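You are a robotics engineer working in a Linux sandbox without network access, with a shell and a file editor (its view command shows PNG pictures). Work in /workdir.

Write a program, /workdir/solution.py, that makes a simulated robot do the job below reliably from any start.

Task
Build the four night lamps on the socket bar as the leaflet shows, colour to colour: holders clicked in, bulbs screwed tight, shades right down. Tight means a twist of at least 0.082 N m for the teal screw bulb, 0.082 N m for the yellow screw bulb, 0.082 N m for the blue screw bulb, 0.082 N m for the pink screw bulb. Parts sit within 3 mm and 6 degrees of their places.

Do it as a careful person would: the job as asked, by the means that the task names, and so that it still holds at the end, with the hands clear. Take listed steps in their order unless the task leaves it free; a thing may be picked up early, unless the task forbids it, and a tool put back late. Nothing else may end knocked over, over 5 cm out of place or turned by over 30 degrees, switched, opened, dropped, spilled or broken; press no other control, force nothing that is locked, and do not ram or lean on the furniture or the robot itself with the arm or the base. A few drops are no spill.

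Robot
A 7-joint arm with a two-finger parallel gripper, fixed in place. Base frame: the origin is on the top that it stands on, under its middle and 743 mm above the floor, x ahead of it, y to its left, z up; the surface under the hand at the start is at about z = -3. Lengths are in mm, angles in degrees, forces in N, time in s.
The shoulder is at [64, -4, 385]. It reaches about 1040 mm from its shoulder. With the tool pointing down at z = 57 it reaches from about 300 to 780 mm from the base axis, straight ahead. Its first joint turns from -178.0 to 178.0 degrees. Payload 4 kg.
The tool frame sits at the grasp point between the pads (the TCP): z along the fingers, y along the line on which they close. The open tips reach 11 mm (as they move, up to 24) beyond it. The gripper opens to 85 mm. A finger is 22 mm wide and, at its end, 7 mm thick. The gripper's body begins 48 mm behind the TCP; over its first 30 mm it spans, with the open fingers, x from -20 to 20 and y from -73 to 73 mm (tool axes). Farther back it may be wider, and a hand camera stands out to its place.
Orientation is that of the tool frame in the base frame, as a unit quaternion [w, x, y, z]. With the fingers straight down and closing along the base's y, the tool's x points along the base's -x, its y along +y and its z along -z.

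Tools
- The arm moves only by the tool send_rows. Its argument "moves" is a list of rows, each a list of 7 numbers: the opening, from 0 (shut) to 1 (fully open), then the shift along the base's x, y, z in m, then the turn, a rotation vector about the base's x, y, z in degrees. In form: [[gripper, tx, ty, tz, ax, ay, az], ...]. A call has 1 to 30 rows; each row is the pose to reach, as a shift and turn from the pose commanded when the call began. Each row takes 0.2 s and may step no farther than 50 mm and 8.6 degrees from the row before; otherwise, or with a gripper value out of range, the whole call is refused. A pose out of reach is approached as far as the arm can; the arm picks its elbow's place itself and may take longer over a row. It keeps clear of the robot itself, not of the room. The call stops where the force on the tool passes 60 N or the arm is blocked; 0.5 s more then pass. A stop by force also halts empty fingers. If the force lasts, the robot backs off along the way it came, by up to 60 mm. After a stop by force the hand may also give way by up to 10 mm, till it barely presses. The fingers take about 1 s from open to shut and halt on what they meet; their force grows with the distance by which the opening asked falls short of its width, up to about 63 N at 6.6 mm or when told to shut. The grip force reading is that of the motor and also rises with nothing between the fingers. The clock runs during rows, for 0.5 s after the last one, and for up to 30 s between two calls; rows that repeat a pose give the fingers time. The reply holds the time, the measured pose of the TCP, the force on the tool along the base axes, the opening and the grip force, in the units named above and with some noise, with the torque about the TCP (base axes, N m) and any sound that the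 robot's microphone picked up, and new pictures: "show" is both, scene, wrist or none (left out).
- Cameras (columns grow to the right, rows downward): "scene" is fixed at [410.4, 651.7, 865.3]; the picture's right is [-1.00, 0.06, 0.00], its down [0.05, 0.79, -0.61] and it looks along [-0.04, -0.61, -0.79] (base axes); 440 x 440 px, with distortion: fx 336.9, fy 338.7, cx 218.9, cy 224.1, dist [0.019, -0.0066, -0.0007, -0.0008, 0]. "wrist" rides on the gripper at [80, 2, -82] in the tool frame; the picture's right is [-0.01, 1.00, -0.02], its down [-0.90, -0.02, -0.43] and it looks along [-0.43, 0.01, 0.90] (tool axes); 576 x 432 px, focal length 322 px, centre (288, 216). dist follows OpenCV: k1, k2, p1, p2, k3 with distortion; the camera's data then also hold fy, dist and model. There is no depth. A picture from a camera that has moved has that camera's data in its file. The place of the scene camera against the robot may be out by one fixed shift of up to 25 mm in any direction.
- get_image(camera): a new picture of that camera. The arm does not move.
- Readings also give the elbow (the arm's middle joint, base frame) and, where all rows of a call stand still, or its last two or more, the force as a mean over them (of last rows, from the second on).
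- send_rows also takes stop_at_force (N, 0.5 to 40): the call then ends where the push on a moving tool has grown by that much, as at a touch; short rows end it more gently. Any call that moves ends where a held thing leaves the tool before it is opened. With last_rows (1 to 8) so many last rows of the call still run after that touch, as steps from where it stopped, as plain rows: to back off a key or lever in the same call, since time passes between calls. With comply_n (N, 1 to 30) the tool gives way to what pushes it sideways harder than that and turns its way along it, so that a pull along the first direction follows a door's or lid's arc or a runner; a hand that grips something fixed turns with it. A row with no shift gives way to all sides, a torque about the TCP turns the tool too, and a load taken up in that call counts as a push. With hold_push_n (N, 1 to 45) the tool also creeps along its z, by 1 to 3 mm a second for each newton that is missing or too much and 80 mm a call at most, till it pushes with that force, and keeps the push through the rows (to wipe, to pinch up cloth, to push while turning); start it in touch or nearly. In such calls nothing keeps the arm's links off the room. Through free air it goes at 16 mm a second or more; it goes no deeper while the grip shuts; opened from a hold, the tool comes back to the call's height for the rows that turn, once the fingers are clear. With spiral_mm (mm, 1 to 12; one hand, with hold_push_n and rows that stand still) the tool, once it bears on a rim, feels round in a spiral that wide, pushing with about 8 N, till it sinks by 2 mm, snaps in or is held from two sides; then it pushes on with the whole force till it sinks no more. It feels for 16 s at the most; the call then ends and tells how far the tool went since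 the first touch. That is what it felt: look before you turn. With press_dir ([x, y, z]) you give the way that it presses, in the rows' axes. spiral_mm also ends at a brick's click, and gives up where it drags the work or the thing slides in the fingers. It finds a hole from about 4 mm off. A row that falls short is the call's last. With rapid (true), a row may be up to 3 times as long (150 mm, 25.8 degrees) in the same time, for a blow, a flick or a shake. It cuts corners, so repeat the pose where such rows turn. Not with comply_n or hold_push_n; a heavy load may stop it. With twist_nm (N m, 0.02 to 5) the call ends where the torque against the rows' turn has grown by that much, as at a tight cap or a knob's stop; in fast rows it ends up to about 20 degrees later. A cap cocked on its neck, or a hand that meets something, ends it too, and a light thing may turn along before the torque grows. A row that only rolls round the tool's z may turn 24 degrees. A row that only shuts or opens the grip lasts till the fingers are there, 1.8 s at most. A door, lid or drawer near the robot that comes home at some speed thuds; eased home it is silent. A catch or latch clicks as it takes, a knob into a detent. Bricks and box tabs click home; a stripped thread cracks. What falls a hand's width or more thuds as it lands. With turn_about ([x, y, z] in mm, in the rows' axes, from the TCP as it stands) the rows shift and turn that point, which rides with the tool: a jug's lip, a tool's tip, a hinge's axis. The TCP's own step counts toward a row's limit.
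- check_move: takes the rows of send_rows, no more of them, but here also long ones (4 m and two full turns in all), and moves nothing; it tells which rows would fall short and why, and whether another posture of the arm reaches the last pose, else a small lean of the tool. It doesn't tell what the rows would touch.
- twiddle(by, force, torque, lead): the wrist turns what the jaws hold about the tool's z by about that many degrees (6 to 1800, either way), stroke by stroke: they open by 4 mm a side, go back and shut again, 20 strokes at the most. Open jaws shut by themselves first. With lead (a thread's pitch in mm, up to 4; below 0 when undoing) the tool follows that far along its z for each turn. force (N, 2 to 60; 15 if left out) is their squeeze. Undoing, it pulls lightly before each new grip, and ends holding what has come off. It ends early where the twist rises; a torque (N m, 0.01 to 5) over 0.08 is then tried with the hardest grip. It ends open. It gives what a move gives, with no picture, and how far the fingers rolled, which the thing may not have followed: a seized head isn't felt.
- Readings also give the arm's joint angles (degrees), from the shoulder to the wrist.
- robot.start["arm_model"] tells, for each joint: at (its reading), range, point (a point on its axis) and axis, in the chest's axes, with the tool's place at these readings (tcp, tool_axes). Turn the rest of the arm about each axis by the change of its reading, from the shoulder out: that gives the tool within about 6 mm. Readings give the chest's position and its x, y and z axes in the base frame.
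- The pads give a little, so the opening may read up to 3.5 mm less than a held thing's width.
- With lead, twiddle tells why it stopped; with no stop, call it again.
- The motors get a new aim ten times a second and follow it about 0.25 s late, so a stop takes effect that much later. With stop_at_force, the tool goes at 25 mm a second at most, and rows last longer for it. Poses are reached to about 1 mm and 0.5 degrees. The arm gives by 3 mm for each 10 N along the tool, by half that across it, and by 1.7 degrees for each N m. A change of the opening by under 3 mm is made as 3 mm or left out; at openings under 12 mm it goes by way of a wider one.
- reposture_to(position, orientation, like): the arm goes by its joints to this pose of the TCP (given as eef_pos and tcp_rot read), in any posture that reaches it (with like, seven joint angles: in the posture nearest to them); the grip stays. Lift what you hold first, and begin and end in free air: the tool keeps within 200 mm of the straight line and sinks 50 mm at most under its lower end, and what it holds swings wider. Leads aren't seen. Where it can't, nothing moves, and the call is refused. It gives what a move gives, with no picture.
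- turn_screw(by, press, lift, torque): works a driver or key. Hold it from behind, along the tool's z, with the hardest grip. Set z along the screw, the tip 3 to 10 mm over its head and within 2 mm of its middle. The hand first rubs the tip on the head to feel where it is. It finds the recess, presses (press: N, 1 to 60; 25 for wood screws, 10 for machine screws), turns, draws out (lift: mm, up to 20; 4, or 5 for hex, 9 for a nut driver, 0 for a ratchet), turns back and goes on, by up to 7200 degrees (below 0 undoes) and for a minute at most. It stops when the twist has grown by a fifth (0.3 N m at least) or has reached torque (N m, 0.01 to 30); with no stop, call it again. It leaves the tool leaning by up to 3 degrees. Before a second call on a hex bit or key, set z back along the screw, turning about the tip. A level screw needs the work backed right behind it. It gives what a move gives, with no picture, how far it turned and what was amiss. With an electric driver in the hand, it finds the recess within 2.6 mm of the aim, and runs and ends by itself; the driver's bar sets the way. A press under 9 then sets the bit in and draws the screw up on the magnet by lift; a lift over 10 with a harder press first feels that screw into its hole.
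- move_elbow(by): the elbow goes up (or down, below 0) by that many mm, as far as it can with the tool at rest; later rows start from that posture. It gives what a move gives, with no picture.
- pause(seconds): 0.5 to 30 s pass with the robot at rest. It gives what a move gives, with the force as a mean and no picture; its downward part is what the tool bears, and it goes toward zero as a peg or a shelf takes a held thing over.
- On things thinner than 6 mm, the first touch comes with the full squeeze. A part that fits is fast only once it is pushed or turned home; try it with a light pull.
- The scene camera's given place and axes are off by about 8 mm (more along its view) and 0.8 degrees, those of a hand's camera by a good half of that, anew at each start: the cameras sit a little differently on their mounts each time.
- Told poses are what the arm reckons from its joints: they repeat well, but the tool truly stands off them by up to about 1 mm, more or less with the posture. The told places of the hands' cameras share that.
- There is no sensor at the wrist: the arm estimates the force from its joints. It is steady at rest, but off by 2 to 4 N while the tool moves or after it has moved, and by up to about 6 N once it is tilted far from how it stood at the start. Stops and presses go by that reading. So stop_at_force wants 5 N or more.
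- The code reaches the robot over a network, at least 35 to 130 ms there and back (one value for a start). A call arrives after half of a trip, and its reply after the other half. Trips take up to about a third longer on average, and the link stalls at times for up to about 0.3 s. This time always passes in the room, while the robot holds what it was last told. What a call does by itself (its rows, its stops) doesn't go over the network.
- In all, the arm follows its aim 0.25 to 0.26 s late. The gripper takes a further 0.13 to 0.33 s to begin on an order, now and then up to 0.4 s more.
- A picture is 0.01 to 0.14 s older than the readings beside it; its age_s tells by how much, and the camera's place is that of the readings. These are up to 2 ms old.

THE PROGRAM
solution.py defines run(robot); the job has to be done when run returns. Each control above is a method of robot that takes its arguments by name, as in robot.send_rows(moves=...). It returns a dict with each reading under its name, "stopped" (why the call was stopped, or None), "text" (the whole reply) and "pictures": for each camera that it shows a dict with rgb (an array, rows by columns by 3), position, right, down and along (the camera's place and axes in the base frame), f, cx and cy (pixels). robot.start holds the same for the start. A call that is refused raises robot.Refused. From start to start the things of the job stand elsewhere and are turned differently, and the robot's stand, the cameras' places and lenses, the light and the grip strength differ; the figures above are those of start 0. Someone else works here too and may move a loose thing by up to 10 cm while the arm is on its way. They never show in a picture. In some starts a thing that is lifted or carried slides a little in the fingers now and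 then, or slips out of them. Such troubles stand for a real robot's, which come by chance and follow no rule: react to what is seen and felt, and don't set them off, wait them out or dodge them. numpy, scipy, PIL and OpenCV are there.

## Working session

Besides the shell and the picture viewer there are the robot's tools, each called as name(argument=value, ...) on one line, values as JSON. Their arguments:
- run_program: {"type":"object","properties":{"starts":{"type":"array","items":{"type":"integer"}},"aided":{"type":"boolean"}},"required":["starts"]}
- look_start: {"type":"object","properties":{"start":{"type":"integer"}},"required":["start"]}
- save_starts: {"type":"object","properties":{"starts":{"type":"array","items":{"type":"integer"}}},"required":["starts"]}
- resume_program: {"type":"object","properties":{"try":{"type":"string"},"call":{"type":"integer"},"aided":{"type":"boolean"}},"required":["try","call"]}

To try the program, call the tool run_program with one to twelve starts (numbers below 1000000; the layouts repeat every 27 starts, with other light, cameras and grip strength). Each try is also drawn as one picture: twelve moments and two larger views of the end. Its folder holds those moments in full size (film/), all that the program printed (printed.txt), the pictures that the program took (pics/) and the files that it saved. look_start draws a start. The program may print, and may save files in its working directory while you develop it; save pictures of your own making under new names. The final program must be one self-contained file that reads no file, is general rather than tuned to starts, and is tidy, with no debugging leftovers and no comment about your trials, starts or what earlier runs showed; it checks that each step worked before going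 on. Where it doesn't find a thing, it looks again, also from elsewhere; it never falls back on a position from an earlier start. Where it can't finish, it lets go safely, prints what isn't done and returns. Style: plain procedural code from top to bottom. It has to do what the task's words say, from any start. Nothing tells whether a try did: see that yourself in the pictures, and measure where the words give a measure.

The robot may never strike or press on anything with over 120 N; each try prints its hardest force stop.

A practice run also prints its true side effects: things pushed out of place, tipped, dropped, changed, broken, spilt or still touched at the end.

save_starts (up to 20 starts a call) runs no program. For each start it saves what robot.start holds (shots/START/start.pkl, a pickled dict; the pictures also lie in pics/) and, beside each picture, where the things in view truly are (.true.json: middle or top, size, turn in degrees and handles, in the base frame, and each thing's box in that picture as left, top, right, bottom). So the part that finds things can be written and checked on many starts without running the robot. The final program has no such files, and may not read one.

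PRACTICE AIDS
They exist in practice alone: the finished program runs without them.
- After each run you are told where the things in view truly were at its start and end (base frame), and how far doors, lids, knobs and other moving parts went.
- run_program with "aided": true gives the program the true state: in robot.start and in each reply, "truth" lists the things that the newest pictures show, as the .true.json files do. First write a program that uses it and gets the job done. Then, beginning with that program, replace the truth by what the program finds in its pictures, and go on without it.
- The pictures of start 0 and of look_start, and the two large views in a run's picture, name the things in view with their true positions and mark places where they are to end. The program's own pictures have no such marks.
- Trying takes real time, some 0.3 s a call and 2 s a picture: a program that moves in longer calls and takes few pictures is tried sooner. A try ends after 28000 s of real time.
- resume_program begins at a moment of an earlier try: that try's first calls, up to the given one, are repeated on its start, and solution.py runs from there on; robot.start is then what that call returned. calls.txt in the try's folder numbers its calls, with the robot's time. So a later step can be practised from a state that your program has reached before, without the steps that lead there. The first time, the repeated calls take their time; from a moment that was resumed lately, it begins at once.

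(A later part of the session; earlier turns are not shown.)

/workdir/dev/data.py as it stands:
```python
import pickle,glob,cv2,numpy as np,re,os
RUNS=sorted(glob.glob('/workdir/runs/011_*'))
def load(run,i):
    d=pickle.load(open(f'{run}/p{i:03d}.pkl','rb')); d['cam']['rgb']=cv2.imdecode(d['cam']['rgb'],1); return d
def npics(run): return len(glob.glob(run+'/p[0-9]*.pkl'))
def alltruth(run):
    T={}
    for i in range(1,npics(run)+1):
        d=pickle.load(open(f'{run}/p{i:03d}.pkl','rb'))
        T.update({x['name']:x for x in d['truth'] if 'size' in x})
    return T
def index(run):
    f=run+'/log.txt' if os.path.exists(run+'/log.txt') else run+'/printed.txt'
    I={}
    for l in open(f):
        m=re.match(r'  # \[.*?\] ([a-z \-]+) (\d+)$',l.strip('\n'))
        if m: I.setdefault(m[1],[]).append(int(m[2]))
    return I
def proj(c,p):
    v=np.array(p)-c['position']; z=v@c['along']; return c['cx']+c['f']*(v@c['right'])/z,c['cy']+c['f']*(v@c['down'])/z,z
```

```bash
cd /workdir && cat src/40_motion.py
```

```text
# ---------------------------------------------------------------- moving

def note(w, reply):
    """Keeps the readings of a reply."""
    q = reply["tcp_rot"]
    w["tool"] = pose(reply["eef_pos"], Rotation.from_quat([q[1], q[2], q[3], q[0]]).as_matrix())
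    w["gap"], w["joints"], w["reply"] = reply["finger_gap"], reply["joint angles"], reply
    w["force"] = np.array(reply["force"], float)
    w["heard"] += str(reply.get("heard", ""))
    return reply


def as_rows(w, poses):
    rows, before = [], np.zeros(3)
    for goal in poses:
        vector = turn_between(w["aim"], goal)
        before = min((vector, vector - 360 * unit(vector)), key=lambda choice: np.linalg.norm(choice - before))
        rows.append([float(np.clip(w["opening"] / WIDE, 0, 1)), *((goal - w["aim"])[:3, 3] / 1000).tolist(), *before.tolist()])
    return rows


def send(w, poses, **options):
    """Runs through poses, one to a row, and keeps track of the commanded pose."""
    for first in range(0, len(poses), 30):
        batch = poses[first:first + 30]
        reply = note(w, w["robot"].send_rows(moves=as_rows(w, batch), **options))
        if reply["stopped"] or "hold_push_n" in options:
            w["aim"] = w["tool"]
            break
        w["aim"] = batch[-1]
    LOG(w, "send", len(poses), options)  #DEV
    return reply


def agree(w):
    """In free air the tool stands where it is commanded: evens out any drift between the two."""
    drifted = distance(w["aim"], w["tool"]) > 1.8 or np.linalg.norm(turn_between(w["aim"], w["tool"])) > 1
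    w["aim"] = blend(w["aim"], w["tool"], 1.0 if drifted else 0.35)


def slide(w, goal, pace=12.0, **options):
    """Moves the tool along a straight line."""
    return send(w, paced([w["aim"], goal], pace) or [goal], **options)


def ease_off(w, unloaded):
    """Gives way to what presses on the tool, so that nothing springs when the fingers open."""
    for _ in range(4):
        push = w["force"] - unloaded
        if np.linalg.norm(push) < 6:
            break
        send(w, [shifted(w["aim"], 0.25 * push)] * 2)
    w["aim"] = w["tool"]


def set_opening(w, opening):
    w["opening"] = opening
    return send(w, [w["aim"]])


def way_to(w, goal, gap, onward=(), slack=0):
    """The rows of a way from where the arm stands, or None."""
    found = route(w, w["aim"], w["joints"], goal, gap, onward, slack)
    return found and found[0]


def raise_elbow(w):
    note(w, w["robot"].move_elbow(by=300))
    LOG(w, "elbow", w["joints"], distance(w["aim"], w["tool"]))  #DEV


def drive(w, rows, onward=(), slack=0):
    """Follows a way through free air, with halts to see to the joints. Tells whether they let it get to the end."""
    while rows:
        track = follow(w, w["joints"], [*rows, *onward], slack + 8)
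        if track is None:
            return False
        straight = np.abs(track[:, 5]) < 16
        halts = [is_askew(track[i]) or (straight[:i].any() and not straight[i]) for i in range(len(rows) - 1)]
        count = 1 + np.argmax(halts + [True])
        reply = send(w, rows[:count])
        LOG(w, "foreseen", track[count - 1].round()) if np.abs(track[count - 1] - w["joints"]).max() > 8 else 0  #DEV
        if reply["stopped"] or distance(w["tool"], w["aim"]) > 12 or np.linalg.norm(turn_between(w["tool"], w["aim"])) > 4:
            w["aim"] = w["tool"]
            raise Setback("the arm did not get there (%s)" % (reply["stopped"] or "out of reach").split(";")[0])
        if is_askew(track[count - 1]) or is_askew(w["joints"]):
            raise_elbow(w)
        rows = rows[count:]
    agree(w)
    return True


def at_rest(w, near, bend=40):
    """An easy pose high over the table on the side where a pose lies, and the joint angles that go with it."""
    sweep = float(np.clip(bearing(near[:3, 3] - SHOULDER), -60, 50))
    height = w["table"] + 640 - HAND * np.cos(np.radians(bend - 60))
    return from_polar((sweep, 320, height, 0, bend - 60, 0)), [sweep, 6, 0, 114, 0, bend, 0]


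def reposture(w, near):
    """Lets the arm take its resting posture by its joints; a wrist that is turned over only gets there nearly straight."""
    for goal, joints in (at_rest(w, near), at_rest(w, near, 15)):
        try:
            note(w, w["robot"].reposture_to(position=goal[:3, 3].tolist(), like=joints,
                                            orientation=np.roll(Rotation.from_matrix(goal[:3, :3]).as_quat(), 1).tolist()))
        except w["robot"].Refused:
            LOG(w, "reposture refused")  #DEV
            continue
        LOG(w, "reposture", w["joints"])  #DEV
        w["aim"] = w["tool"]
        return


def unwind(w, near):
    """Takes the tool high over the table, turned as the joints allow, and gives the arm its easiest posture there."""
    for (side, slack), kept in itertools.product(((near, 0), (w["aim"], 12), (w["aim"], 360)), (6, 5, 3)):
        rest, joints = at_rest(w, side)
        goal = from_polar([*to_polar(rest)[:kept], *to_polar(w["aim"])[kept:]])
        rows = way_to(w, goal, max(w["gap"], w["opening"]), slack=slack)
        if rows and drive(w, rows, slack=slack):
            LOG(w, "unwound", slack, kept)  #DEV
            if np.abs(np.subtract(w["joints"], joints)).max() > 30:
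                reposture(w, side)
            return
    raise Setback("no free way up for the arm")


def leave_pole(w):
    """An arm that reaches round the robot's pole first swings away from it, on the level."""
    sweep, *others = to_polar(w["aim"])
    if sweep > 90 and send(w, paced(arc(w["aim"], from_polar([80, *others])), 25))["stopped"]:
        raise Setback("the arm was stopped")
    agree(w)


def travel(w, goal, opening=None, onward=()):
    """Takes the tool to a pose, in a posture from which it can go onward."""
    w["opening"] = opening or w["opening"]
    for attempt in range(4):
        rows = way_to(w, goal, max(w["gap"], w["opening"]), onward)
        if rows and drive(w, rows, onward):
            return
        LOG(w, "replanning", bool(rows))  #DEV
        if not rows or attempt == 1:
            unwind(w, goal)
    raise Setback("no free way for the arm")


def straighten(w):
    """Brings the arm into a good posture for what comes next."""
    if is_askew(w["joints"], 20):
        raise_elbow(w)
    if abs(w["joints"][2]) > 70 or abs(w["joints"][4]) > 110:
        unwind(w, w["aim"])
```

```bash
cd /workdir && sed -n 855,870p runs/017_start59/log.txt | grep -v "candidates" | sed "s/  */ /g" | cut -c1-230; echo ....; grep -n "=====\|plan \|in hand" runs/017_start59/log.txt | sed "s/  */ /g" | cut -c1-170 | sed -n 12,70p
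```

```text
 ERR ('bulb', 2) at [273. 394. 13.] err [-0.9 -0.4 0.7] tilt 88.1/90 
 # [1069|1164|87|p117] plan 3.53 of 76 bad 0 0 pick [ 72. 277. 30. -16. -31. -21.] put [ 3. 529. 98. 3. 54. -4.] 26.22 44.22 [ 58. 64. -18. 135. -30. -57. 15.] [ 14. 67. 19. 88. -16. 84. 12.]
 . t1072 n10 [264.9, 389.9, 75.4] e [ 0.2 -0.1 0.2] J [59, 54, -17, 137, -34, -50, 17] F [1.6, 2.1, -1.2] T -0.32 g44.2 43.9 0.1 
 # [1072|1167|88|p118] last look 0.78 [-0.2 0.15 0.01]
 ERR ('bulb', 2) at [273. 394. 13.] err [-0.9 -0.4 0.7] tilt 88.1/90 
 . t1075 n11 {'stop_at_force': 12} [266.7, 388.6, 30.4] e [-0.1 0.2 0.1] J [58, 63, -17, 135, -29, -57, 15] F [0.7, 2.0, -0.9] T -0.18 g44.2 43.9 0.1 
 . t1077 n1 [266.6, 388.5, 30.3] e [-0.2 0.1 0. ] J [58, 63, -17, 135, -29, -57, 15] F [0.6, 2.0, -0.9] T -0.21 g20.2 25.5 26.4 
 . t1078 n1 [266.6, 388.5, 30.3] e [-0.2 0.1 0. ] J [58, 63, -17, 135, -29, -57, 15] F [0.7, 1.9, -0.8] T -0.18 g20.2 25.5 26.2 
 . t1080 n7 [267.0, 388.2, 73.0] e [0. 0. 0.] J [58, 55, -18, 137, -33, -51, 17] F [2.7, 1.3, -2.7] T -0.21 g20.2 20.3 0.0 stopped in row 7: the held thing left the tool; the commande IH [-26.3 67.1 39.2] t88/90
 # [1080|1174|88|p118] SETBACK it did not come up
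 # [1080|1174|88|p118] ===== blue bulb 6
 . t1080 n1 [267.0, 388.1, 73.0] e [ 0. -0.1 0. ] J [58, 55, -18, 137, -33, -51, 17] F [2.6, 1.3, -2.9] T -0.2 g20.3 20.3 0.0 
 . t1082 n5 [267.1, 388.5, 118.5] e [0.1 0.3 0.5] J [58, 46, -17, 138, -38, -43, 20] F [0.4, 1.4, -1.0] T -0.15 g20.3 20.3 0.0 
....
124: # [146|215|28|p27] in hand 0.2823893 0.7018025 [3.24 0. 3.12] 0
137: # [158|230|28|p27] ===== yellow holder 5
145: # [164|236|28|p29] ===== teal holder 7
163: # [173|246|30|p32] plan 0.0 of 1525 bad 0 0 pick [ 36. 509. 69. 0. -0. -7.] put [ 29. 410. 74. 0. -0. 1.] 29.04 47.04 [37. 53. 1. 94. -2. 34. -6.] [ 29. 46. 0. 114. 
174: # [192|263|30|p34] in hand 0.7464844 0.7464844 [-0. 0. 0.] 0
189: # [207|283|30|p34] ===== teal holder 6
198: # [214|288|31|p36] ===== blue holder 7
215: # [223|298|32|p39] plan 0.07 of 1019 bad 0 0 pick [ 41. 548. 70. 2. 11. -13.] put [ 11. 320. 76. -3. 10. 18.] 29.04 47.04 [ 45. 56. 7. 85. -10. 50. -5.] [ 16. 43. 7.
225: # [241|316|32|p41] in hand 0.8612641 0.8612641 [ 0. -0. 0.] 0
238: # [253|331|32|p41] ===== blue holder 6
246: # [259|336|33|p43] ===== pink holder 7
262: # [269|345|34|p46] plan 0.08 of 649 bad 0 0 pick [ 28. 594. 70. 4. 10. -19.] put [ -9. 275. 76. -3. 10. 18.] 29.04 47.04 [ 28. 60. 1. 73. -5. 57. -16.] [ -6. 43. 4. 
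272: # [287|365|34|p48] in hand 0.7300275 0.7300275 [0. 0. 0.] 0
287: # [307|392|35|p48] ===== pink holder 6
295: # [314|398|35|p50] ===== teal bulb 7
309: # [326|408|36|p53] plan 3.64 of 308 bad 0 0 pick [ 25. 537. 31. 23. -24. 39.] put [ 41. 655. 98. -17. 51. 19.] 26.22 44.22 [ 8. 70. -31. 85. 19. 8. 32.] [ 37. 78. -9
318: # [340|422|36|p55] in hand 0.7708897 0.7708897 [-0. 0. 0.] 0
327: # [347|428|36|p55] ===== teal bulb 6
374: # [437|523|37|p57] ===== teal bulb 5
382: # [444|529|37|p59] ===== blue bulb 7
395: # [453|539|38|p62] plan 5.91 of 53 bad 0 0 pick [ 28. 526. 32. -7. -25. -23.] put [ 13. 556. 95. -7. 64. 6.] 26.22 36.22 [ 32. 62. 8. 89. 14. 5. -39.] [ 9. 74. -7. 7
404: # [464|548|38|p63] ===== blue bulb 6
438: # [507|579|40|p69] no plan of 0 bad 0 0
439: # [507|579|40|p69] no plan of 0 bad 0 0
441: # [507|589|44|p69] ===== blue bulb 5
459: # [527|603|45|p72] no plan of 0 bad 0 0
460: # [527|603|45|p72] no plan of 0 bad 0 0
462: # [527|613|48|p72] ===== blue bulb 4
479: # [543|623|49|p75] no plan of 0 bad 0 0
480: # [543|623|49|p75] no plan of 0 bad 0 0
482: # [543|630|53|p75] ===== blue bulb 3
499: # [559|642|54|p78] no plan of 0 bad 0 0
500: # [559|642|54|p78] no plan of 0 bad 0 0
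502: # [559|648|57|p78] ===== blue bulb 2
518: # [574|659|58|p81] no plan of 0 bad 0 0
519: # [574|659|58|p81] no plan of 0 bad 0 0
521: # [574|664|62|p81] ===== blue bulb 1
538: # [590|675|63|p84] no plan of 0 bad 0 0
539: # [590|675|63|p84] no plan of 0 bad 0 0
540: # [590|681|67|p84] plan 2.63 of 452 bad 0 0 pick [ 35. 250. 27. 43. -30. 55.] put [ 25. 434. 102. -16. 35. 24.] 26.22 44.22 [ 29. 76. -6. 134. 41. -67. 32.] [ 31. 52
541: # [590|682|67|p84] plan 3.04 of 287 bad 0 0 pick [ 79. 244. 29. -25. -36. -34.] put [ 22. 480. 100. -14. 44. 17.] 26.22 44.22 [ 95. 72. 19. 139. -16. -62. -38.] [33.
542: # [590|684|69|p84] plan 5.17 of 318 bad 3 0 pick [ 88. 354. 31. -36. -10. -91.] put [ 3. 529. 98. 3. 54. -4.] 26.22 44.22 [ 94. 61. 9. 122. -69. -31. -25.] [ -3. 66.
543: # [590|684|69|p84] plan 3.49 of 336 bad 0 0 pick [ 30. 444. 27. 50. 14. 105.] put [ 34. 399. 102. -22. 31. 36.] 26.22 44.22 [ 16. 73. -19. 101. -51. 40. 158.] [ 49. 
544: # [590|685|70|p84] plan 6.03 of 452 bad 2 0 pick [ 78. 511. 30. -22. 14. -123.] put [ 13. 553. 95. -7. 64. 6.] 26.22 44.22 [ 95. 64. 29. 93. -6. 42. -118.] [13. 73. 
545: # [590|685|70|p84] plan 12.63 of 105 bad 0 0 pick [ 22. 690. 25. -18. 10. 56.] put [ 70. 482. 28. -9. 4. 55.] 56.57 74.57 [ 18. 80. -12. 40. 31. 74. 44.] [ 57. 59. -
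557: # [626|711|70|p85] ===== blue bulb 0
572: # [637|720|71|p88] ===== pink bulb 7
586: # [647|729|71|p91] no plan of 0 bad 0 0
587: # [647|729|71|p91] no plan of 0 bad 0 0
588: # [647|742|77|p91] plan 2.54 of 246 bad 0 0 pick [-59. 243. 27. 13. -50. 14.] put [-27. 410. 102. 9. 37. -14.] 26.22 44.22 [-72. 78. -13. 135. 10. -80. 24.] [-30. 51
589: # [647|743|78|p91] plan 2.9 of 238 bad 0 0 pick [-28. 346. 29. -39. -21. -62.] put [-28. 443. 100. 10. 45. -13.] 26.22 44.22 [ 5. 77. 46. 123. 2. -20. -86.] [-38. 58
590: # [647|743|78|p91] plan 4.27 of 282 bad 0 0 pick [-75. 569. 29. 38. 22. 120.] put [ 9. 423. 100. -16. 43. 21.] 26.22 44.22 [-84. 73. -16. 75. -25. 59. 139.] [ 16. 56
591: # [647|743|78|p91] plan 4.27 of 32 bad 0 0 pick [-67. 423. 30. 24. -10. 67.] put [ 5. 491. 95. -16. 62. 14.] 26.22 44.22 [-87. 62. -28. 109. -2. 4. 76.] [ 1. 70. -7.
592: # [647|744|78|p91] plan 5.97 of 38 bad 0 0 pick [ -35. 447. 32. -27. -4. -103.] put [ 56. 291. 95. -44. 46. 43.] 26.22 44.22 [ -13. 63. 33. 106. -6. 14. -103.] [ 50.
593: # [647|745|79|p91] plan 6.15 of 2489 bad 0 0 pick [ 43. 622. 31. -3. -6. 44.] put [-53. 439. 32. 1. -10. -82.] 26.22 44.22 [40. 67. -7. 65. 14. 42. 35.] [-40. 55. 20
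606: # [686|778|80|p92] ===== pink bulb 6
625: # [702|790|81|p95] plan 4.97 of 157 bad 0 0 pick [-74. 536. 29. 33. 17. 119.] put [ 10. 451. 98. -18. 51. 19.] 26.22 44.22 [-88. 70. -24. 84. -12. 48. 130.] [ 14. 62
637: # [720|803|81|p96] ===== pink bulb 5
657: # [740|818|82|p99] plan 5.3 of 154 bad 0 0 pick [-75. 511. 30. 32. 15. 119.] put [ 16. 434. 98. -22. 49. 24.] 26.22 44.22 [-91. 69. -28. 90. -8. 41. 128.] [ 19. 61. 
```

```bash
cd /workdir && cat src/45_looking.py
```

```text
# ---------------------------------------------------------------- looking

SIGHTS = np.array([UP] + [turn(slant * heading(a)) @ UP for slant in (14, 28, 42) for a in range(0, 360, 30)])


def picture(w):
    reply = w["robot"].get_image(camera="wrist")
    KEEP(w, reply)  #DEV
    return develop(w, as_shot(w, reply["pictures"]["wrist"]))


def viewpoints(w, target, directions, dislikes, span):
    """Tool poses that show a point from one of some directions, the best first."""
    spins = np.array([turn(UP * spin) @ FINGERS_DOWN @ swing((-0.25, 0, 1), UP) for spin in range(0, 360, 20)])
    tools = np.tile(np.eye(4), (4, len(directions), len(spins), 1, 1))
    extras = np.array([0, 35, 80, 150])[:, None, None]
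    tools[..., :3, :3] = np.array([swing(UP, direction) for direction in directions])[:, None] @ spins
    tools[..., :3, 3] = target + directions[:, None] * (span + extras[..., None]) - tools[..., :3, :3] @ w["mount"][:3, 3]
    change = np.linalg.norm(tools[..., :3, :3] - w["aim"][:3, :3], axis=(-2, -1))
    costs = extras / 30 + dislikes[:, None] + change / 2 + (angle_between(tools[..., :3, 2], -UP) / 40) ** 2
    tools = tools.reshape(-1, 4, 4)
    costs = costs.ravel() + strain(tools)
    tools = tools[np.argsort(costs)[:min(600, np.isfinite(costs).sum())]]
    return tools[total_room(w, tools, WIDE, surroundings(w)) > 18]


def view(w, target, dislikes, span):
    """Goes to look at a point and returns the picture. The dislikes weigh the SIGHTS against each other."""
    for _ in range(2):
        for tool in viewpoints(w, target, SIGHTS, dislikes, span)[:50:7]:
            if way_to(w, tool, max(w["gap"], w["opening"])):
                travel(w, tool)
                if not w["held"] and w["opening"] < WIDE:
                    set_opening(w, WIDE)
                return picture(w)
        unwind(w, pose(target))
    raise Setback("no place to look from")


def look_around(w, thing, target, count, slant):
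    """Close pictures of a point from different sides, with as little in the way as can be."""
    around = target + np.array([14 * heading(a) for a in range(0, 360, 60)])
    in_the_way = screened(around, target + 170 * SIGHTS[:, None], surroundings(w, [(kind, thing[1]) for kind in KINDS]))
    dislikes = np.abs(angle_between(SIGHTS, UP) - slant) / 8 + 6 * in_the_way.mean(axis=1)
    shots = []
    for _ in range(count):
        shots.append(view(w, target, dislikes, 210 if thing[0] == "shade" else 170))
        dislikes = dislikes + np.maximum(0, 45 - angle_between(SIGHTS, camera(w, shots[-1])[:3, 3] - target)) / 6
    return shots


def survey(w, variation=0):
    """Pictures of the whole work area from high up."""
    shots = []
    for sweep, spin in [(70, -50), (45, -30), (50, 15), (78, 55)] + [(sweep, 70) for sweep in range(56, -77, -22)]:
        lean = 10 * heading(spin - 40 * variation)
        tool = from_polar((sweep - 6 * variation, 350, 410, lean[1], -8 - lean[0], spin - 40 * variation))
        travel(w, tool, None if w["held"] else WIDE)
        shots.append(picture(w))
    return shots


def take_stock(w, shots):
    """Notes where the table, the leaflet, the rack and the parts are."""
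    w["table"] = w["at"][BAR][2, 3] - BAR_HEIGHT * w["scale"]
    for shot in shots:
        develop(w, shot)
    map_table(w, shots)
    w["at"][RACK], w["leaflet"] = find_rack(w, shots), find_leaflet(w, shots)
    w["fixtures"] = [block(pose(w["table"] * UP), (-2000, -2000, -500), (2000, 2000, 0)), w["leaflet"], *walls(w), *stand()]
    for thing in itertools.product(("shade", "holder", "bulb"), w["order"]):
        for frame, _ in candidates(w, shots, thing)[:1]:
            w["at"][thing] = frame


def get_bearings(w, variation):
    """Finds everything, and measures the camera's place on the hand by the rings on the bar."""
    shots = survey(w, variation)
    pixels = np.vstack([shot["raw"][::3, ::3].reshape(-1, 3) for shot in shots])
    pixels = pixels[pixels.max(axis=1) < 250]
    w["white"] = np.median(pixels[pixels.min(axis=1) >= np.percentile(pixels.min(axis=1), 92)], axis=0)
    views = [(shot, develop(w, shot)["labels"]) for shot in shots]
    bar, w["scale"], w["order"] = find_bar(w, shots)
    w["at"][BAR] = bar = fit(w, views, BAR, bar, CALIBRATING, (14, 8, 4, 0, 0))[0]
    take_stock(w, shots)
    far = -np.sign(bar[:3, 0] @ (SHOULDER - bar[:3, 3]))
    for along, lean_x, lean_y in ((100, 0.5, 0), (0, -0.45, 0.1), (50, 0, 0.4), (90, 0, -0.4), (-60, 0, 0)):
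        direction = bar[:3, :3] @ (far * lean_x, lean_y, 1)
        shot = view(w, place(bar, (far * along, 0, 0)), angle_between(SIGHTS, direction) / 6, 170)
        views.append((shot, shot["labels"]))
    w["at"][BAR], agreement = fit(w, views, BAR, bar, CALIBRATING, (12, 10, 8, 6, 4, 0, 0))
    LOG(w, "calibrated", agreement, w["scale"], (inverse(w["told mount"]) @ w["mount"])[:3, 3]); ERR(w, BAR)  #DEV
    if agreement < 0.55:
        raise Setback("the pictures of the bar do not agree")
    take_stock(w, shots)


def follow_bar(w, shots, guess=None):
    """The bar lies loose: measures it anew and moves what stands on it along. Tells whether it was seen."""
    before = w["at"][BAR]
    guess = before if guess is None else guess
    guess = shifted(guess, (w["table"] + BAR_HEIGHT * w["scale"] - guess[2, 3]) * UP)
    bar, agreement = fit(w, [(shot, labels_for(w, shot, BAR)) for shot in shots], BAR, guess, (5, 5, 0.3, 0, 0, 2))
    LOG(w, "bar", agreement, (bar - before)[:3, 3], turn_between(before, bar)[2]); ERR(w, BAR, bar)  #DEV
    if agreement < 0.28:
        return False
    for thing in [thing for thing in w["at"] if thing[0] in KINDS and at_socket(w, thing)]:
        w["at"][thing] = bar @ inverse(before) @ w["at"][thing]
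    w["at"][BAR] = bar
    return True


def find_bar_again(w, point):
    """Looks for the bar from above a point and, if it is not there, over the whole table."""
    if not follow_bar(w, [view(w, point, angle_between(SIGHTS, UP) / 10, 260)]):
        shots = survey(w)
        bar, _, order = find_bar(w, shots)
        if not follow_bar(w, shots, bar @ pose(rotation=turn(UP * 180 * (order != w["order"])))):
            raise Setback("the socket bar is not where it was")


def home(w, thing):
    return shifted(socket(w, thing[1]), HOME[thing[0]] * w["scale"] * UP)


def at_socket(w, thing):
    offset = inverse(home(w, thing)) @ w["at"][thing]
    return np.hypot(*offset[:2, 3]) < 7 and abs(offset[2, 3]) < 11 and angle_between(offset[:3, 2], UP) < 15


def search(w, thing):
    """Yields points where a part may be: where it was, then what shows from higher up, farther and farther off."""
    last = w["at"].get(thing, w["at"][BAR])[:3, 3]
    if thing in w["at"]:
        yield last
    corners = np.pad(w["table edge"], ((0, 0), (0, 1)))
    sides = [np.outer(np.arange(100, np.linalg.norm(side), 210), unit(side)) for side in corners[[1, 3]] - corners[0]]
    targets = [corners[0] + a + b for a in sides[0] for b in sides[1]] + [last * (1, 1, 0)]
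    for target in sorted(targets, key=lambda target: np.linalg.norm(target - last)):
        try:
            shot = view(w, target, angle_between(SIGHTS, UP) / 20, 330)
        except Setback:
            continue
        for frame, _ in candidates(w, [shot], thing)[:2]:
            yield frame[:3, 3]


def settled(w, shots, thing, frame):
    """Adds what an outline does not tell: a part's height in the rack, a holder's pins and a shade's top end."""
    kind, rack, upright = thing[0], w["at"][RACK], angle_between(frame[:3, 2], UP) < 10
    if kind != "shade" and upright:
        lift = in_rack(w, thing, frame) * (w["table"] + IN_RACK[kind] * w["scale"] - frame[2, 3])
        beneath = w["at"][BAR] if distance(frame, home(w, thing)) < 25 else rack
        return pose(frame[:3, 3] + lift * UP, swing(UP, frame[:3, 2]) @ beneath[:3, :3])
    if kind == "bulb":
        return frame
    if not upright:
        towards_foot = unit(UP - 0.7 * frame[:3, 2] * (1, 1, 0))
        shots = shots + [view(w, frame[:3, 3], angle_between(SIGHTS, towards_foot) / 8, 170)]
    return with_pins(w, shots, frame) if kind == "holder" else right_way_up(w, shots, thing, frame)


def check_at_socket(w, thing):
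    """Measures how a part sits on its lamp. Tells whether it was seen there."""
    leeway = (3, 3, 5, 2, 2, 5) if thing[0] == "shade" else (1, 1, 5, 0.3, 0.3, 0)
    for _ in range(2):
        shots = look_around(w, thing, w["at"][thing][:3, 3], 2, 42)
        bar_seen = follow_bar(w, shots)
        frame, agreement = fit(w, [(shot, labels_for(w, shot, thing)) for shot in shots], thing, w["at"][thing], leeway)
        LOG(w, "seated", thing, agreement, (inverse(home(w, thing)) @ frame)[:3, 3]); ERR(w, thing, frame)  #DEV
        if agreement > 0.4:
            w["at"][thing] = frame
            return True
        if bar_seen:
            break
        find_bar_again(w, w["at"][BAR][:3, 3])
    return False


def inspect(w, thing):
    """Looks closely at a part, wherever it is, and notes its pose and its neighbours'. Tells whether it was found."""
    if thing in w["at"] and at_socket(w, thing) and check_at_socket(w, thing):
        return True
    for point in search(w, thing):
        for _ in range(3):
            shots = look_around(w, thing, point, 3, 28)
            found = candidates(w, shots, thing)
            if found and found[0][1] > CONVINCING[thing[0]] and np.linalg.norm(found[0][0][:3, 3] - point) < 45:
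                note_neighbours(w, shots, point)
                w["at"][thing] = settled(w, shots, thing, found[0][0])
                ERR(w, thing)  #DEV
                return True
            found = candidates(w, shots[-1:], thing)
            if not found or np.linalg.norm(found[0][0][:3, 3] - point) < 10:
                break
            point = found[0][0][:3, 3]
    w["at"].pop(thing, None)
    print("%s: it is nowhere to be seen" % name(thing))
    return False


def note_neighbours(w, shots, point):
    """Updates the rack and the loose parts that show near a point."""
    if np.linalg.norm(w["at"][RACK][:3, 3] - point) < 200:
        rack, agreement = fit(w, [(shot, labels_for(w, shot, RACK)) for shot in shots], RACK, w["at"][RACK], FLAT)
        if agreement > 0.45:
            w["at"][RACK] = rack
    for thing in itertools.product(KINDS, w["order"]):
        if thing not in w["at"] or not at_socket(w, thing):
            for frame, agreement in candidates(w, shots, thing)[:1]:
                if agreement > 0.7 and np.linalg.norm(frame[:3, 3] - point) < 130:
                    w["at"][thing] = frame
```

```bash
cd /workdir && cat dev/h.py; cat src/30_space.py
```

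```text
import sys,glob,time; sys.path.insert(0,'/workdir/dev')
from data import *
np.set_printoptions(suppress=True,precision=2,linewidth=200)
def LOG(w,*a):
    if VERB: print('   #',*[np.round(x,2) if isinstance(x,(np.ndarray,float)) else x for x in a])
VERB=False
for _f in sorted(glob.glob('/workdir/src/[0-9]*.py')): exec(compile(open(_f).read(),_f,'exec'))
NAME={'holder':'plug-in holder','bulb':'screw bulb','shade':'mini shade'}
def tname(t): return {'bar':'socket bar','rack':'bulb board'}.get(t[0]) or COLOURS[t[1]]+' '+NAME[t[0]]
def world(run):
    D=[load(run,i) for i in range(1,npics(run)+1)]
    w=dict(gap=85.,held=None,at={},scale=1.0,order=[0,1,2,3])
    w['told mount']=inverse(D[0]['tool'])@camera_pose(D[0]['cam']); w['mount']=w['told mount']
    S=[as_shot(w,d['cam']) for d in D]
    px=np.concatenate([s['raw'][::3,::3].reshape(-1,3) for s in S[:11]]).astype(float); px=px[px.max(1)<250]; m=px.min(1); w['white']=np.median(px[m>np.percentile(m,92)],0)
    return w,[None]+[develop(w,s) for s in S],alltruth(run),index(run)
PAL=np.uint8([(0,200,200),(255,230,0),(0,0,255),(255,0,160),(140,80,30),(255,255,255),(60,130,80),(60,60,60),(0,0,0)])
def overlay(w,shot,thing,frame,size=None,z=3):
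    pts,n,ins=contours(w,shot,thing,frame); px,d=project(w,shot,pts)
    off,found,vis=seek_edges(shot,labels_for(w,shot,thing),px,n,ins,3)
    c=project(w,shot,frame[:3,3])[0] if size else shot['middle']
    W,H=(size,size) if size else (576,432)
    M=np.float32([[z,0,z*(W/2-c[0])],[0,z,z*(H/2-c[1])]])
    I=cv2.warpAffine(np.uint8(255*(shot['raw']/255.)**0.75),M,(int(W*z),int(H*z)),flags=cv2.INTER_CUBIC)
    for p,f,v in zip(px,found,vis):
        q=M@np.append(p,1); cv2.circle(I,(int(np.clip(q[0]+.5,-99,9999)),int(np.clip(q[1]+.5,-99,9999))),1,(0,255,0) if f else (255,0,0) if v else (255,255,255),-1)
    return I
def sheet(ims,cols,out='/workdir/view/m1.png'):
    h=max(i.shape[0] for i in ims); ww=max(i.shape[1] for i in ims)
    M=np.zeros((h*((len(ims)+cols-1)//cols),ww*cols,3),np.uint8)
    for k,i in enumerate(ims): M[h*(k//cols):h*(k//cols)+i.shape[0],ww*(k%cols):ww*(k%cols)+i.shape[1]]=i
    cv2.imwrite(out,M[...,::-1])
def calibrated(run):
    w,S,T,I=world(run); B=T['socket bar']
    f=pose((*B['centre'][:2],B['foot_top_z'][1]),turn(UP*B['yaw']))
    for V in (S[1:12],S[1:12]+[S[i] for i in I['bar']],S[1:12]+[S[i] for i in I['bar']]):
        f,a=fit(w,[(x,x["labels"]) for x in V],BAR,f,CALIBRATING,(14,8,4,0,0))
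    w['at'][BAR]=f; w['table']=f[2,3]-32*w['scale']
    for s in S[1:]: develop(w,s)
    map_table(w,S[1:12]); w['at'][RACK]=find_rack(w,S[1:12])
    return w,S,T,I
OFF={'holder':8.5,'bulb':9.7,'shade':0}
def truthfit(w,S,T,I,t):
    x=T[tname(t)]; V=[(S[i],labels_for(w,S[i],t)) for i in I.get(tname(t),[])]
    if not V: return None,0,V
    k=I[tname(t)]; V+=[(S[i],labels_for(w,S[i],t)) for i in range(12,len(S)) if i not in k and 30<project(w,S[i],np.array(x['centre']))[0][0]<540 and 30<project(w,S[i],np.array(x['centre']))[0][1]<330 and project(w,S[i],np.array(x['centre']))[1]<260]
    Rs=[turn(UP*x['yaw'])] if x['tilt']<30 else [turn(UP*a)@turn((0,x['tilt'],0)) for a in range(0,360,30)]
    best=max((fit(w,V[:2],t,pose(x['centre']+R[:,2]*OFF[t[0]]*w['scale'],R),[10,10,10,20,20,20]) for R in Rs),key=lambda r:r[1])
    return *fit(w,V,t,best[0],LOOSE,(3,0,0,0)),V
def ERR(*a): pass
def saved(run,i):
    d=load('/workdir/runs/'+run,i); w=d['state']; w['gap']=d['gap']
    T={x['name']:x for x in d['truth'] or [] if 'size' in x}
    return w,develop(w,as_shot(w,d['cam'])),T
def revive(run,i):
    w,s,T=saved(run,i)
    if 'Fake' not in globals(): exec(open('/workdir/dev/fake.py').read(),globals())
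    w['robot']=Fake(w); w['robot'].start=pickle.load(open('/workdir/shots/5/start.pkl','rb'))
    sh=[develop(w,as_shot(dict(w,gap=85),load('/workdir/runs/'+run,k)['cam'])) for k in range(1,12)]; map_table(w,sh)
    return w,s,T
def surveyed(run,blur=0):
    D=[load(run,i) for i in range(1,12)]
    w=dict(gap=85.,held=None,at={},scale=1.0,order=[0,1,2,3],table=0.)
    w['told mount']=inverse(D[0]['tool'])@camera_pose(D[0]['cam']); w['mount']=w['told mount']
    if blur:
        for d in D: d['cam']['rgb']=cv2.GaussianBlur(d['cam']['rgb'],(0,0),blur)
    shots=[as_shot(w,d['cam']) for d in D]
    pixels = np.vstack([shot["raw"][::3, ::3].reshape(-1, 3) for shot in shots])
    pixels = pixels[pixels.max(axis=1) < 250]
    w["white"] = np.median(pixels[pixels.min(axis=1) >= np.percentile(pixels.min(axis=1), 92)], axis=0)
    for s in shots: develop(w,s)
    T={x['name']:x for d in D for x in d['truth'] or [] if 'size' in x}
    return w,shots,T
def crop(w,s,img,point,size=110,z=2.5,near=False):
    c=project(w,s,np.asarray(point,float))[0]; M=np.float32([[z,0,z*(size/2-c[0])],[0,z,z*(size/2-c[1])]])
    return cv2.warpAffine(img,M,(int(size*z),int(size*z)),flags=cv2.INTER_NEAREST if near else cv2.INTER_CUBIC)
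def inhand_list(pat):
    out=[]
    for f in sorted(glob.glob('/workdir/runs/%s/log.txt'%pat)):
        L=open(f).read().split('\n')
        for i,l in enumerate(L):
            if '] in hand' in l:
                ih=re.search(r'IH \[(.*?)\] t(\d+)/(\d+)',L[i-1]); kind=re.search(r"\('(\w+)', (\d)",L[i+1])
                if ih: out.append((f.split('/')[-2],int(re.search(r'\|p(\d+)',l)[1]),(kind[1],int(kind[2])),np.array(ih[1].split(),float),int(ih[3])))
    return out
# ---------------------------------------------------------------- room for the arm

def fingertip(gap):
    """How far the fingertips reach beyond the TCP at an opening."""
    return np.sqrt(57.15 ** 2 - (gap / 2 - 5.2) ** 2) - 32.5


def pad_points(gap):
    """The fingers' ends as balls without a radius, in the tool frame."""
    rim = [(x, 0) for x in (-11, -5.5, 0, 5.5, 11)] + [(x, z) for x in (-11, 11) for z in (6, 12, 19, 27, 37)]
    points = [(x, y, z) for x, z in rim for y in (0, 7.5)]
    points += [(x, y, z) for x in (-7, 7) for y, z in ((10, 6), (12.5, 12), (14.5, 19), (15, 27), (15, 35))]
    return np.array([(x, side * (gap / 2 + y), fingertip(gap) - z, 0.0) for x, y, z in points for side in (-1, 1)])


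def hand_balls(w, gap):
    """The hand behind the pads as balls (x, y, z, radius) in the tool frame."""
    half, tip = gap / 2, fingertip(gap)
    inner = np.linspace((half + 7.6, tip - 44.5), (13.2, -77.5), 4)[:3]
    outer = np.linspace((half + 25.6, tip - 51), (55 + 7 * gap / WIDE, -63 - 24 * gap / WIDE), 3)
    balls = [(0, 0, -100, 38), (0, 0, -125, 42), (-43, 0, -115, 24), (-43, 0, -140, 24)]
    balls += [(0, 0, z, 48) for z in (-165, -200, -235, -270, -310)]
    balls += [(58, y, -158, 22) for y in (-30, 0, 30)]
    balls.append((*place(w["mount"], (0, 0, -22)), 27))
    for side in (-1, 1):
        balls += [(x, side * y, z, 8) for y, z in inner for x in (-12, 12)]
        balls += [(x, side * y, z, 8) for y, z in outer for x in (-7, 7)]
        balls.append((0, side * 22, -87, 26))
    return np.array(balls, float)


def block(frame, low, high, is_round=False):
    """An obstacle: a box in a frame, or the cylinder along z that fills it."""
    low, high = np.asarray(low, float), np.asarray(high, float)
    return frame @ pose((low + high) / 2), (high - low) / 2, is_round


def blocks(w, thing, frame):
    return [block(frame, np.multiply(low, w["scale"]), np.multiply(high, w["scale"]), thing[0] in ("holder", "bulb"))
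            for low, high in BOXES[thing[0]]]


def stand():
    """The robot's own foot, its column, and the pole beside it."""
    return [block(pose(), (-100, -135, -20), (135, 220, 115)), block(pose(), (5, -55, 0), (115, 55, 440), True),
            block(pose(), (-95, 140, 0), (-5, 230, 1200), True)]


def surroundings(w, without=()):
    """All obstacles, save the things named and the one in the fingers."""
    return w["fixtures"] + [obstacle for thing, frame in w["at"].items() if thing != w["held"] and thing not in without
                            for obstacle in blocks(w, thing, frame)]


def screened(points, eyes, obstacles):
    """Whether the lines of sight between points and eyes pass through an obstacle's box."""
    hit = np.zeros(np.broadcast_shapes(points.shape, eyes.shape)[:-1], bool)
    for frame, half, _ in obstacles:
        start, way = (points - frame[:3, 3]) @ frame[:3, :3], (eyes - points) @ frame[:3, :3] + 1e-9
        a, b = (-half - start) / way, (half - start) / way
        hit |= np.maximum(np.minimum(a, b).max(axis=-1), 0) < np.minimum(np.maximum(a, b).min(axis=-1), 1)
    return hit


def room_at(points, obstacles, radii=0.0):
    """The distance of balls round points from the nearest obstacle, negative inside one and AMPLE at the most."""
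    room, far = np.full(points.shape[:-1], AMPLE), AMPLE + np.max(radii)
    if not room.size:
        return room
    corners = cuboid(points.reshape(-1, 3).min(axis=0), points.reshape(-1, 3).max(axis=0))
    for frame, half, is_round in obstacles:
        bounds = (corners - frame[:3, 3]) @ frame[:3, :3]
        if np.any(bounds.min(axis=0) > half + far) or np.any(bounds.max(axis=0) < -half - far):
            continue
        local = np.abs((points - frame[:3, 3]) @ frame[:3, :3])
        z = local[..., 2] - half[2]
        if is_round:
            x, y = np.hypot(local[..., 0], local[..., 1]) - half[0], -1e3
        else:
            x, y = local[..., 0] - half[0], local[..., 1] - half[1]
        outside = np.sqrt(np.maximum(x, 0) ** 2 + np.maximum(y, 0) ** 2 + np.maximum(z, 0) ** 2)
        room = np.minimum(room, outside + np.minimum(np.maximum(np.maximum(x, y), z), 0) - radii)
    return room


def room_for(poses, balls, obstacles):
    """For each pose, the least room that a set of balls riding on it has."""
    poses = np.asarray(poses).reshape(-1, 4, 4)
    centres = balls[:, :3] @ poses[:, :3, :3].transpose(0, 2, 1) + poses[:, None, :3, 3]
    return room_at(centres, obstacles, balls[:, 3]).min(axis=1)


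def posture(tools):
    """For tool poses, with the elbow up: stretch, wrist bend, wrist twist, wrist and forearm direction."""
    tools = np.asarray(tools).reshape(-1, 4, 4)
    wrist = tools[:, :3, 3] - HAND * tools[:, :3, 2]
    span = wrist - SHOULDER
    stretch = np.linalg.norm(span, axis=1)
    outward = unit(span * (1, 1, 0))
    corner = np.clip((stretch ** 2 + FOREARM ** 2 - UPPER_ARM ** 2) / (2 * stretch * FOREARM), -1, 1)
    slope = (np.arcsin(span[:, 2] / stretch) - np.arccos(corner))[:, None]
    forearm = outward * np.cos(slope) + UP * np.sin(slope)
    back = UP * np.cos(slope) - outward * np.sin(slope)
    relative = np.stack([back, np.cross(forearm, back), forearm], axis=1) @ tools[:, :3, :3]
    bend = np.degrees(np.arccos(np.clip(relative[:, 2, 2], -1, 1)))
    twist = np.degrees(np.arctan2(relative[:, 1, 0] - relative[:, 0, 1], relative[:, 0, 0] + relative[:, 1, 1]))
    return stretch, bend, twist, wrist, forearm


def strain(tools):
    """How awkward tool poses are for the arm: 0 when easy, infinite when out of reach."""
    stretch, bend, twist, wrist, _ = posture(tools)
    sweep = bearing((wrist - SHOULDER).T)
    radius = np.linalg.norm((wrist - SHOULDER)[:, :2], axis=1)
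    cost = (np.abs(twist) / 100) ** 4 + np.maximum(0, stretch - 690) / 30 + np.maximum(0, 275 - stretch) / 25
    reached = ((stretch > NEAREST) & (stretch < FARTHEST) & (radius > 190) & (bend < 110)
               & (np.abs(twist) < 150) & (sweep > -140) & (sweep < 95))
    return np.where(reached, cost, np.inf)


def arm_room(w, tools, gap, obstacles):
    """For each tool pose, the room left for the hand's body and the forearm."""
    wrist, forearm = posture(tools)[3:]
    along = wrist[:, None] - forearm[:, None] * np.array([60.0, 120.0, 180.0])[:, None]
    return np.minimum(room_for(tools, hand_balls(w, gap), obstacles), room_at(along, obstacles, 55).min(axis=1))


def total_room(w, tools, gap, obstacles):
    """The room left for all that moves, with what the fingers hold."""
    room = np.minimum(arm_room(w, tools, gap, obstacles), room_for(tools, pad_points(gap), obstacles))
    if w["held"]:
        room = np.minimum(room, room_for(np.asarray(tools) @ w["in_hand"], BALLS[w["held"][0]] * w["scale"], obstacles))
    return room


def to_polar(tool):
    """A tool pose as the wrist's sweep and radius, the TCP's height, the lean and the spin."""
    span = tool[:3, 3] - HAND * tool[:3, 2] - SHOULDER
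    local = turn(-UP * bearing(span)) @ tool[:3, :3]
    lean = unit(np.cross(-UP, local[:, 2])) * angle_between(-UP, local[:, 2])
    spin = bearing(turn(-lean) @ local[:, 0])
    return np.array([bearing(span), np.hypot(span[0], span[1]), tool[2, 3], lean[0], lean[1], spin])


def from_polar(polar):
    sweep, radius, height, lean_x, lean_y, spin = polar
    rotation = turn(UP * sweep) @ turn((lean_x, lean_y, 0)) @ turn(UP * spin) @ FINGERS_DOWN
    position = SHOULDER + radius * heading(sweep) + HAND * rotation[:, 2]
    return pose((position[0], position[1], height), rotation)


def arc(start, goal):
    """A path round the robot's column on which the last joint keeps inside its range."""
    a, b = to_polar(start), to_polar(goal)
    for polar, twist in zip((a, b), posture([start, goal])[2]):
        polar[5] = wrap(polar[5] + twist) - twist
    count = int(np.max(np.abs(b - a) / (3, 20, 20, 4, 4, 8))) + 2
    return [from_polar(polar) for polar in np.linspace(a, b, count)]


def line(start, goal):
    count = int(max(distance(start, goal) / 15, np.linalg.norm(turn_between(start, goal)) / 4)) + 2
    return [blend(start, goal, share) for share in np.linspace(0, 1, count)]


def paced(path, pace):
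    """Spreads rows along a path, at most pace mm apart, with a soft start and stop."""
    steps = [max(distance(a, b) / pace, np.linalg.norm(turn_between(a, b)) / 8.0) for a, b in zip(path, path[1:])]
    marks = np.concatenate([[0], np.cumsum(steps)])
    if marks[-1] < 1e-3:
        return []
    speeds = np.ones(int(np.ceil(marks[-1] + 1.1)))
    speeds[0], speeds[-1] = 0.5, 0.4
    where = np.interp(np.cumsum(speeds) / speeds.sum() * marks[-1], marks, np.arange(len(path)))
    index = np.minimum(where.astype(int), len(path) - 2)
    return [blend(path[i], path[i + 1], at - i) for i, at in zip(index, where)]


def raised(tool, height, radius=None, lean=None):
    """The pose lifted to a height, with another lean and radius if given, as far as the arm allows it."""
    polar = to_polar(tool)
    if height <= polar[2] and radius is None:
        return tool
    polar[2] = max(polar[2], height)
    if lean is not None:
        polar[3:5] = 0, lean
    rise = polar[2] - HAND * from_polar(polar)[2, 2] - SHOULDER[2]
    polar[1] = np.clip(radius or polar[1], np.sqrt(max((NEAREST + 1) ** 2 - rise ** 2, 0)),
                       np.sqrt((FARTHEST - 1) ** 2 - rise ** 2))
    return from_polar(polar)


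def lowest_way(w, start, goal, gap, detour):
    """The lowest free way between two poses, as rows: up, in, across, out and down."""
    obstacles = surroundings(w)
    margins = np.minimum(total_room(w, [start, goal], gap, obstacles) - 2.5, 8)
    for height in np.arange(min(start[2, 3], goal[2, 3]), 480, 20):
        corners = [raised(start, height), raised(start, height, *detour[0]),
                   raised(goal, height, *detour[1]), raised(goal, height)]
        margin = 16 if height < 400 else 8
        if total_room(w, corners, gap, obstacles).min() > margin:
            up, down, across = line(start, corners[0]), line(corners[-1], goal), list(map(arc, corners, corners[1:]))
            if any(total_room(w, leg, gap, obstacles).min() < least for leg, least in zip((up, down), margins)):
                break
            if total_room(w, sum(across, []), gap, obstacles).min() > margin:
                return [row for leg in (up, *across, down) for row in paced(leg, 28 if w["held"] else 42)] + [goal]
    return None


def arm_at(w, joints):
    """At some joint angles: the tool's pose, a point on each joint's axis, and how each joint moves the tool."""
    model, frame, points, axes = w["robot"].start["arm_model"], w["chest"], [], []
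    for point, axis, change in zip(np.array(model["point"]), np.array(model["axis"]), joints - model["at"]):
        points.append(place(frame, point))
        axes.append(frame[:3, :3] @ axis)
        frame = frame @ turned_about(np.eye(4), point, axis * change)
    tool = frame @ pose(model["tcp"], np.transpose(model["tool_axes"]))
    return tool, np.array(points), np.hstack([np.cross(axes, tool[:3, 3] - points) / 1000, axes])


def swivel(joints):
    """How far the elbow leans to the side."""
    return np.degrees(np.arcsin(abs(np.prod(np.sin(np.radians(joints[1:3]))))))


def is_askew(joints, limit=ASKEW):
    """Whether the elbow wants raising; with a straight wrist that would only whirl the hand's joints."""
    return swivel(joints) > limit and abs(joints[5]) > 20


def joint_track(w, joints, path):
    """Yields joint angles and joint places along a path: they move as little as they can, and an elbow askew is raised."""
    joints = np.array(joints, float)
    for goal in path:
        for _ in range(60 * int(is_askew(joints))):
            idle = 4 * np.linalg.svd(arm_at(w, joints)[2])[0][:, -1]
            joints = min(joints + idle, joints - idle, key=swivel)
            if swivel(joints) < 12:
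                break
        for _ in range(6):
            tool, points, slopes = arm_at(w, joints)
            miss = np.append((goal - tool)[:3, 3] / 1000, np.radians(turn_between(tool, goal)))
            step = np.degrees(slopes @ np.linalg.solve(slopes.T @ slopes + 1e-4 * np.eye(6), miss))
            joints = joints + step * min(1, 5 / (np.abs(step[:6]).max() + 1e-9))
            if np.abs(step[:6]).max() < 5:
                break
        yield joints, points


def follow(w, joints, path, slack=0):
    """The joint angles along a path, or None if a joint or a link runs out of room."""
    track, points = map(np.array, zip(*joint_track(w, joints, path)))
    links = np.vstack([np.linspace(points[:, 2], points[:, 3], 4), np.linspace(points[:, 3], points[:, 5], 7)])
    room = room_at(links, w["fixtures"], 48).min(axis=0)
    in_range = np.all(np.abs(track) < np.maximum(JOINT_LIMITS, np.abs(joints) + 2) + slack)
    return track if in_range and room.min() > min(8, room[0] - 3) - min(slack, 12) else None


def route(w, start, joints, goal, gap, onward=(), slack=0):
    """A free way to a pose that also lets the arm go onward from it: its rows and the last joint angles, or None."""
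    best, least = None, np.inf
    for rank, detour in enumerate(DETOURS):
        if least < 1.5 + rank / 2:
            break
        rows = lowest_way(w, start, goal, gap, detour)
        track = follow(w, joints, [*rows, *onward], slack) if rows else None
        if track is not None:
            climb = max(row[2, 3] for row in rows) - max(start[2, 3], goal[2, 3])
            whirl = np.abs(np.diff(track[:, 4], prepend=joints[4])).max()
            cost = rank / 4 + max(climb, 0) / 80 + (track[-1, 4] / 90) ** 4 + max(whirl - 25, 0) / 12
            if cost < least:
                best, least = (rows, track[-1]), cost
    return best
```

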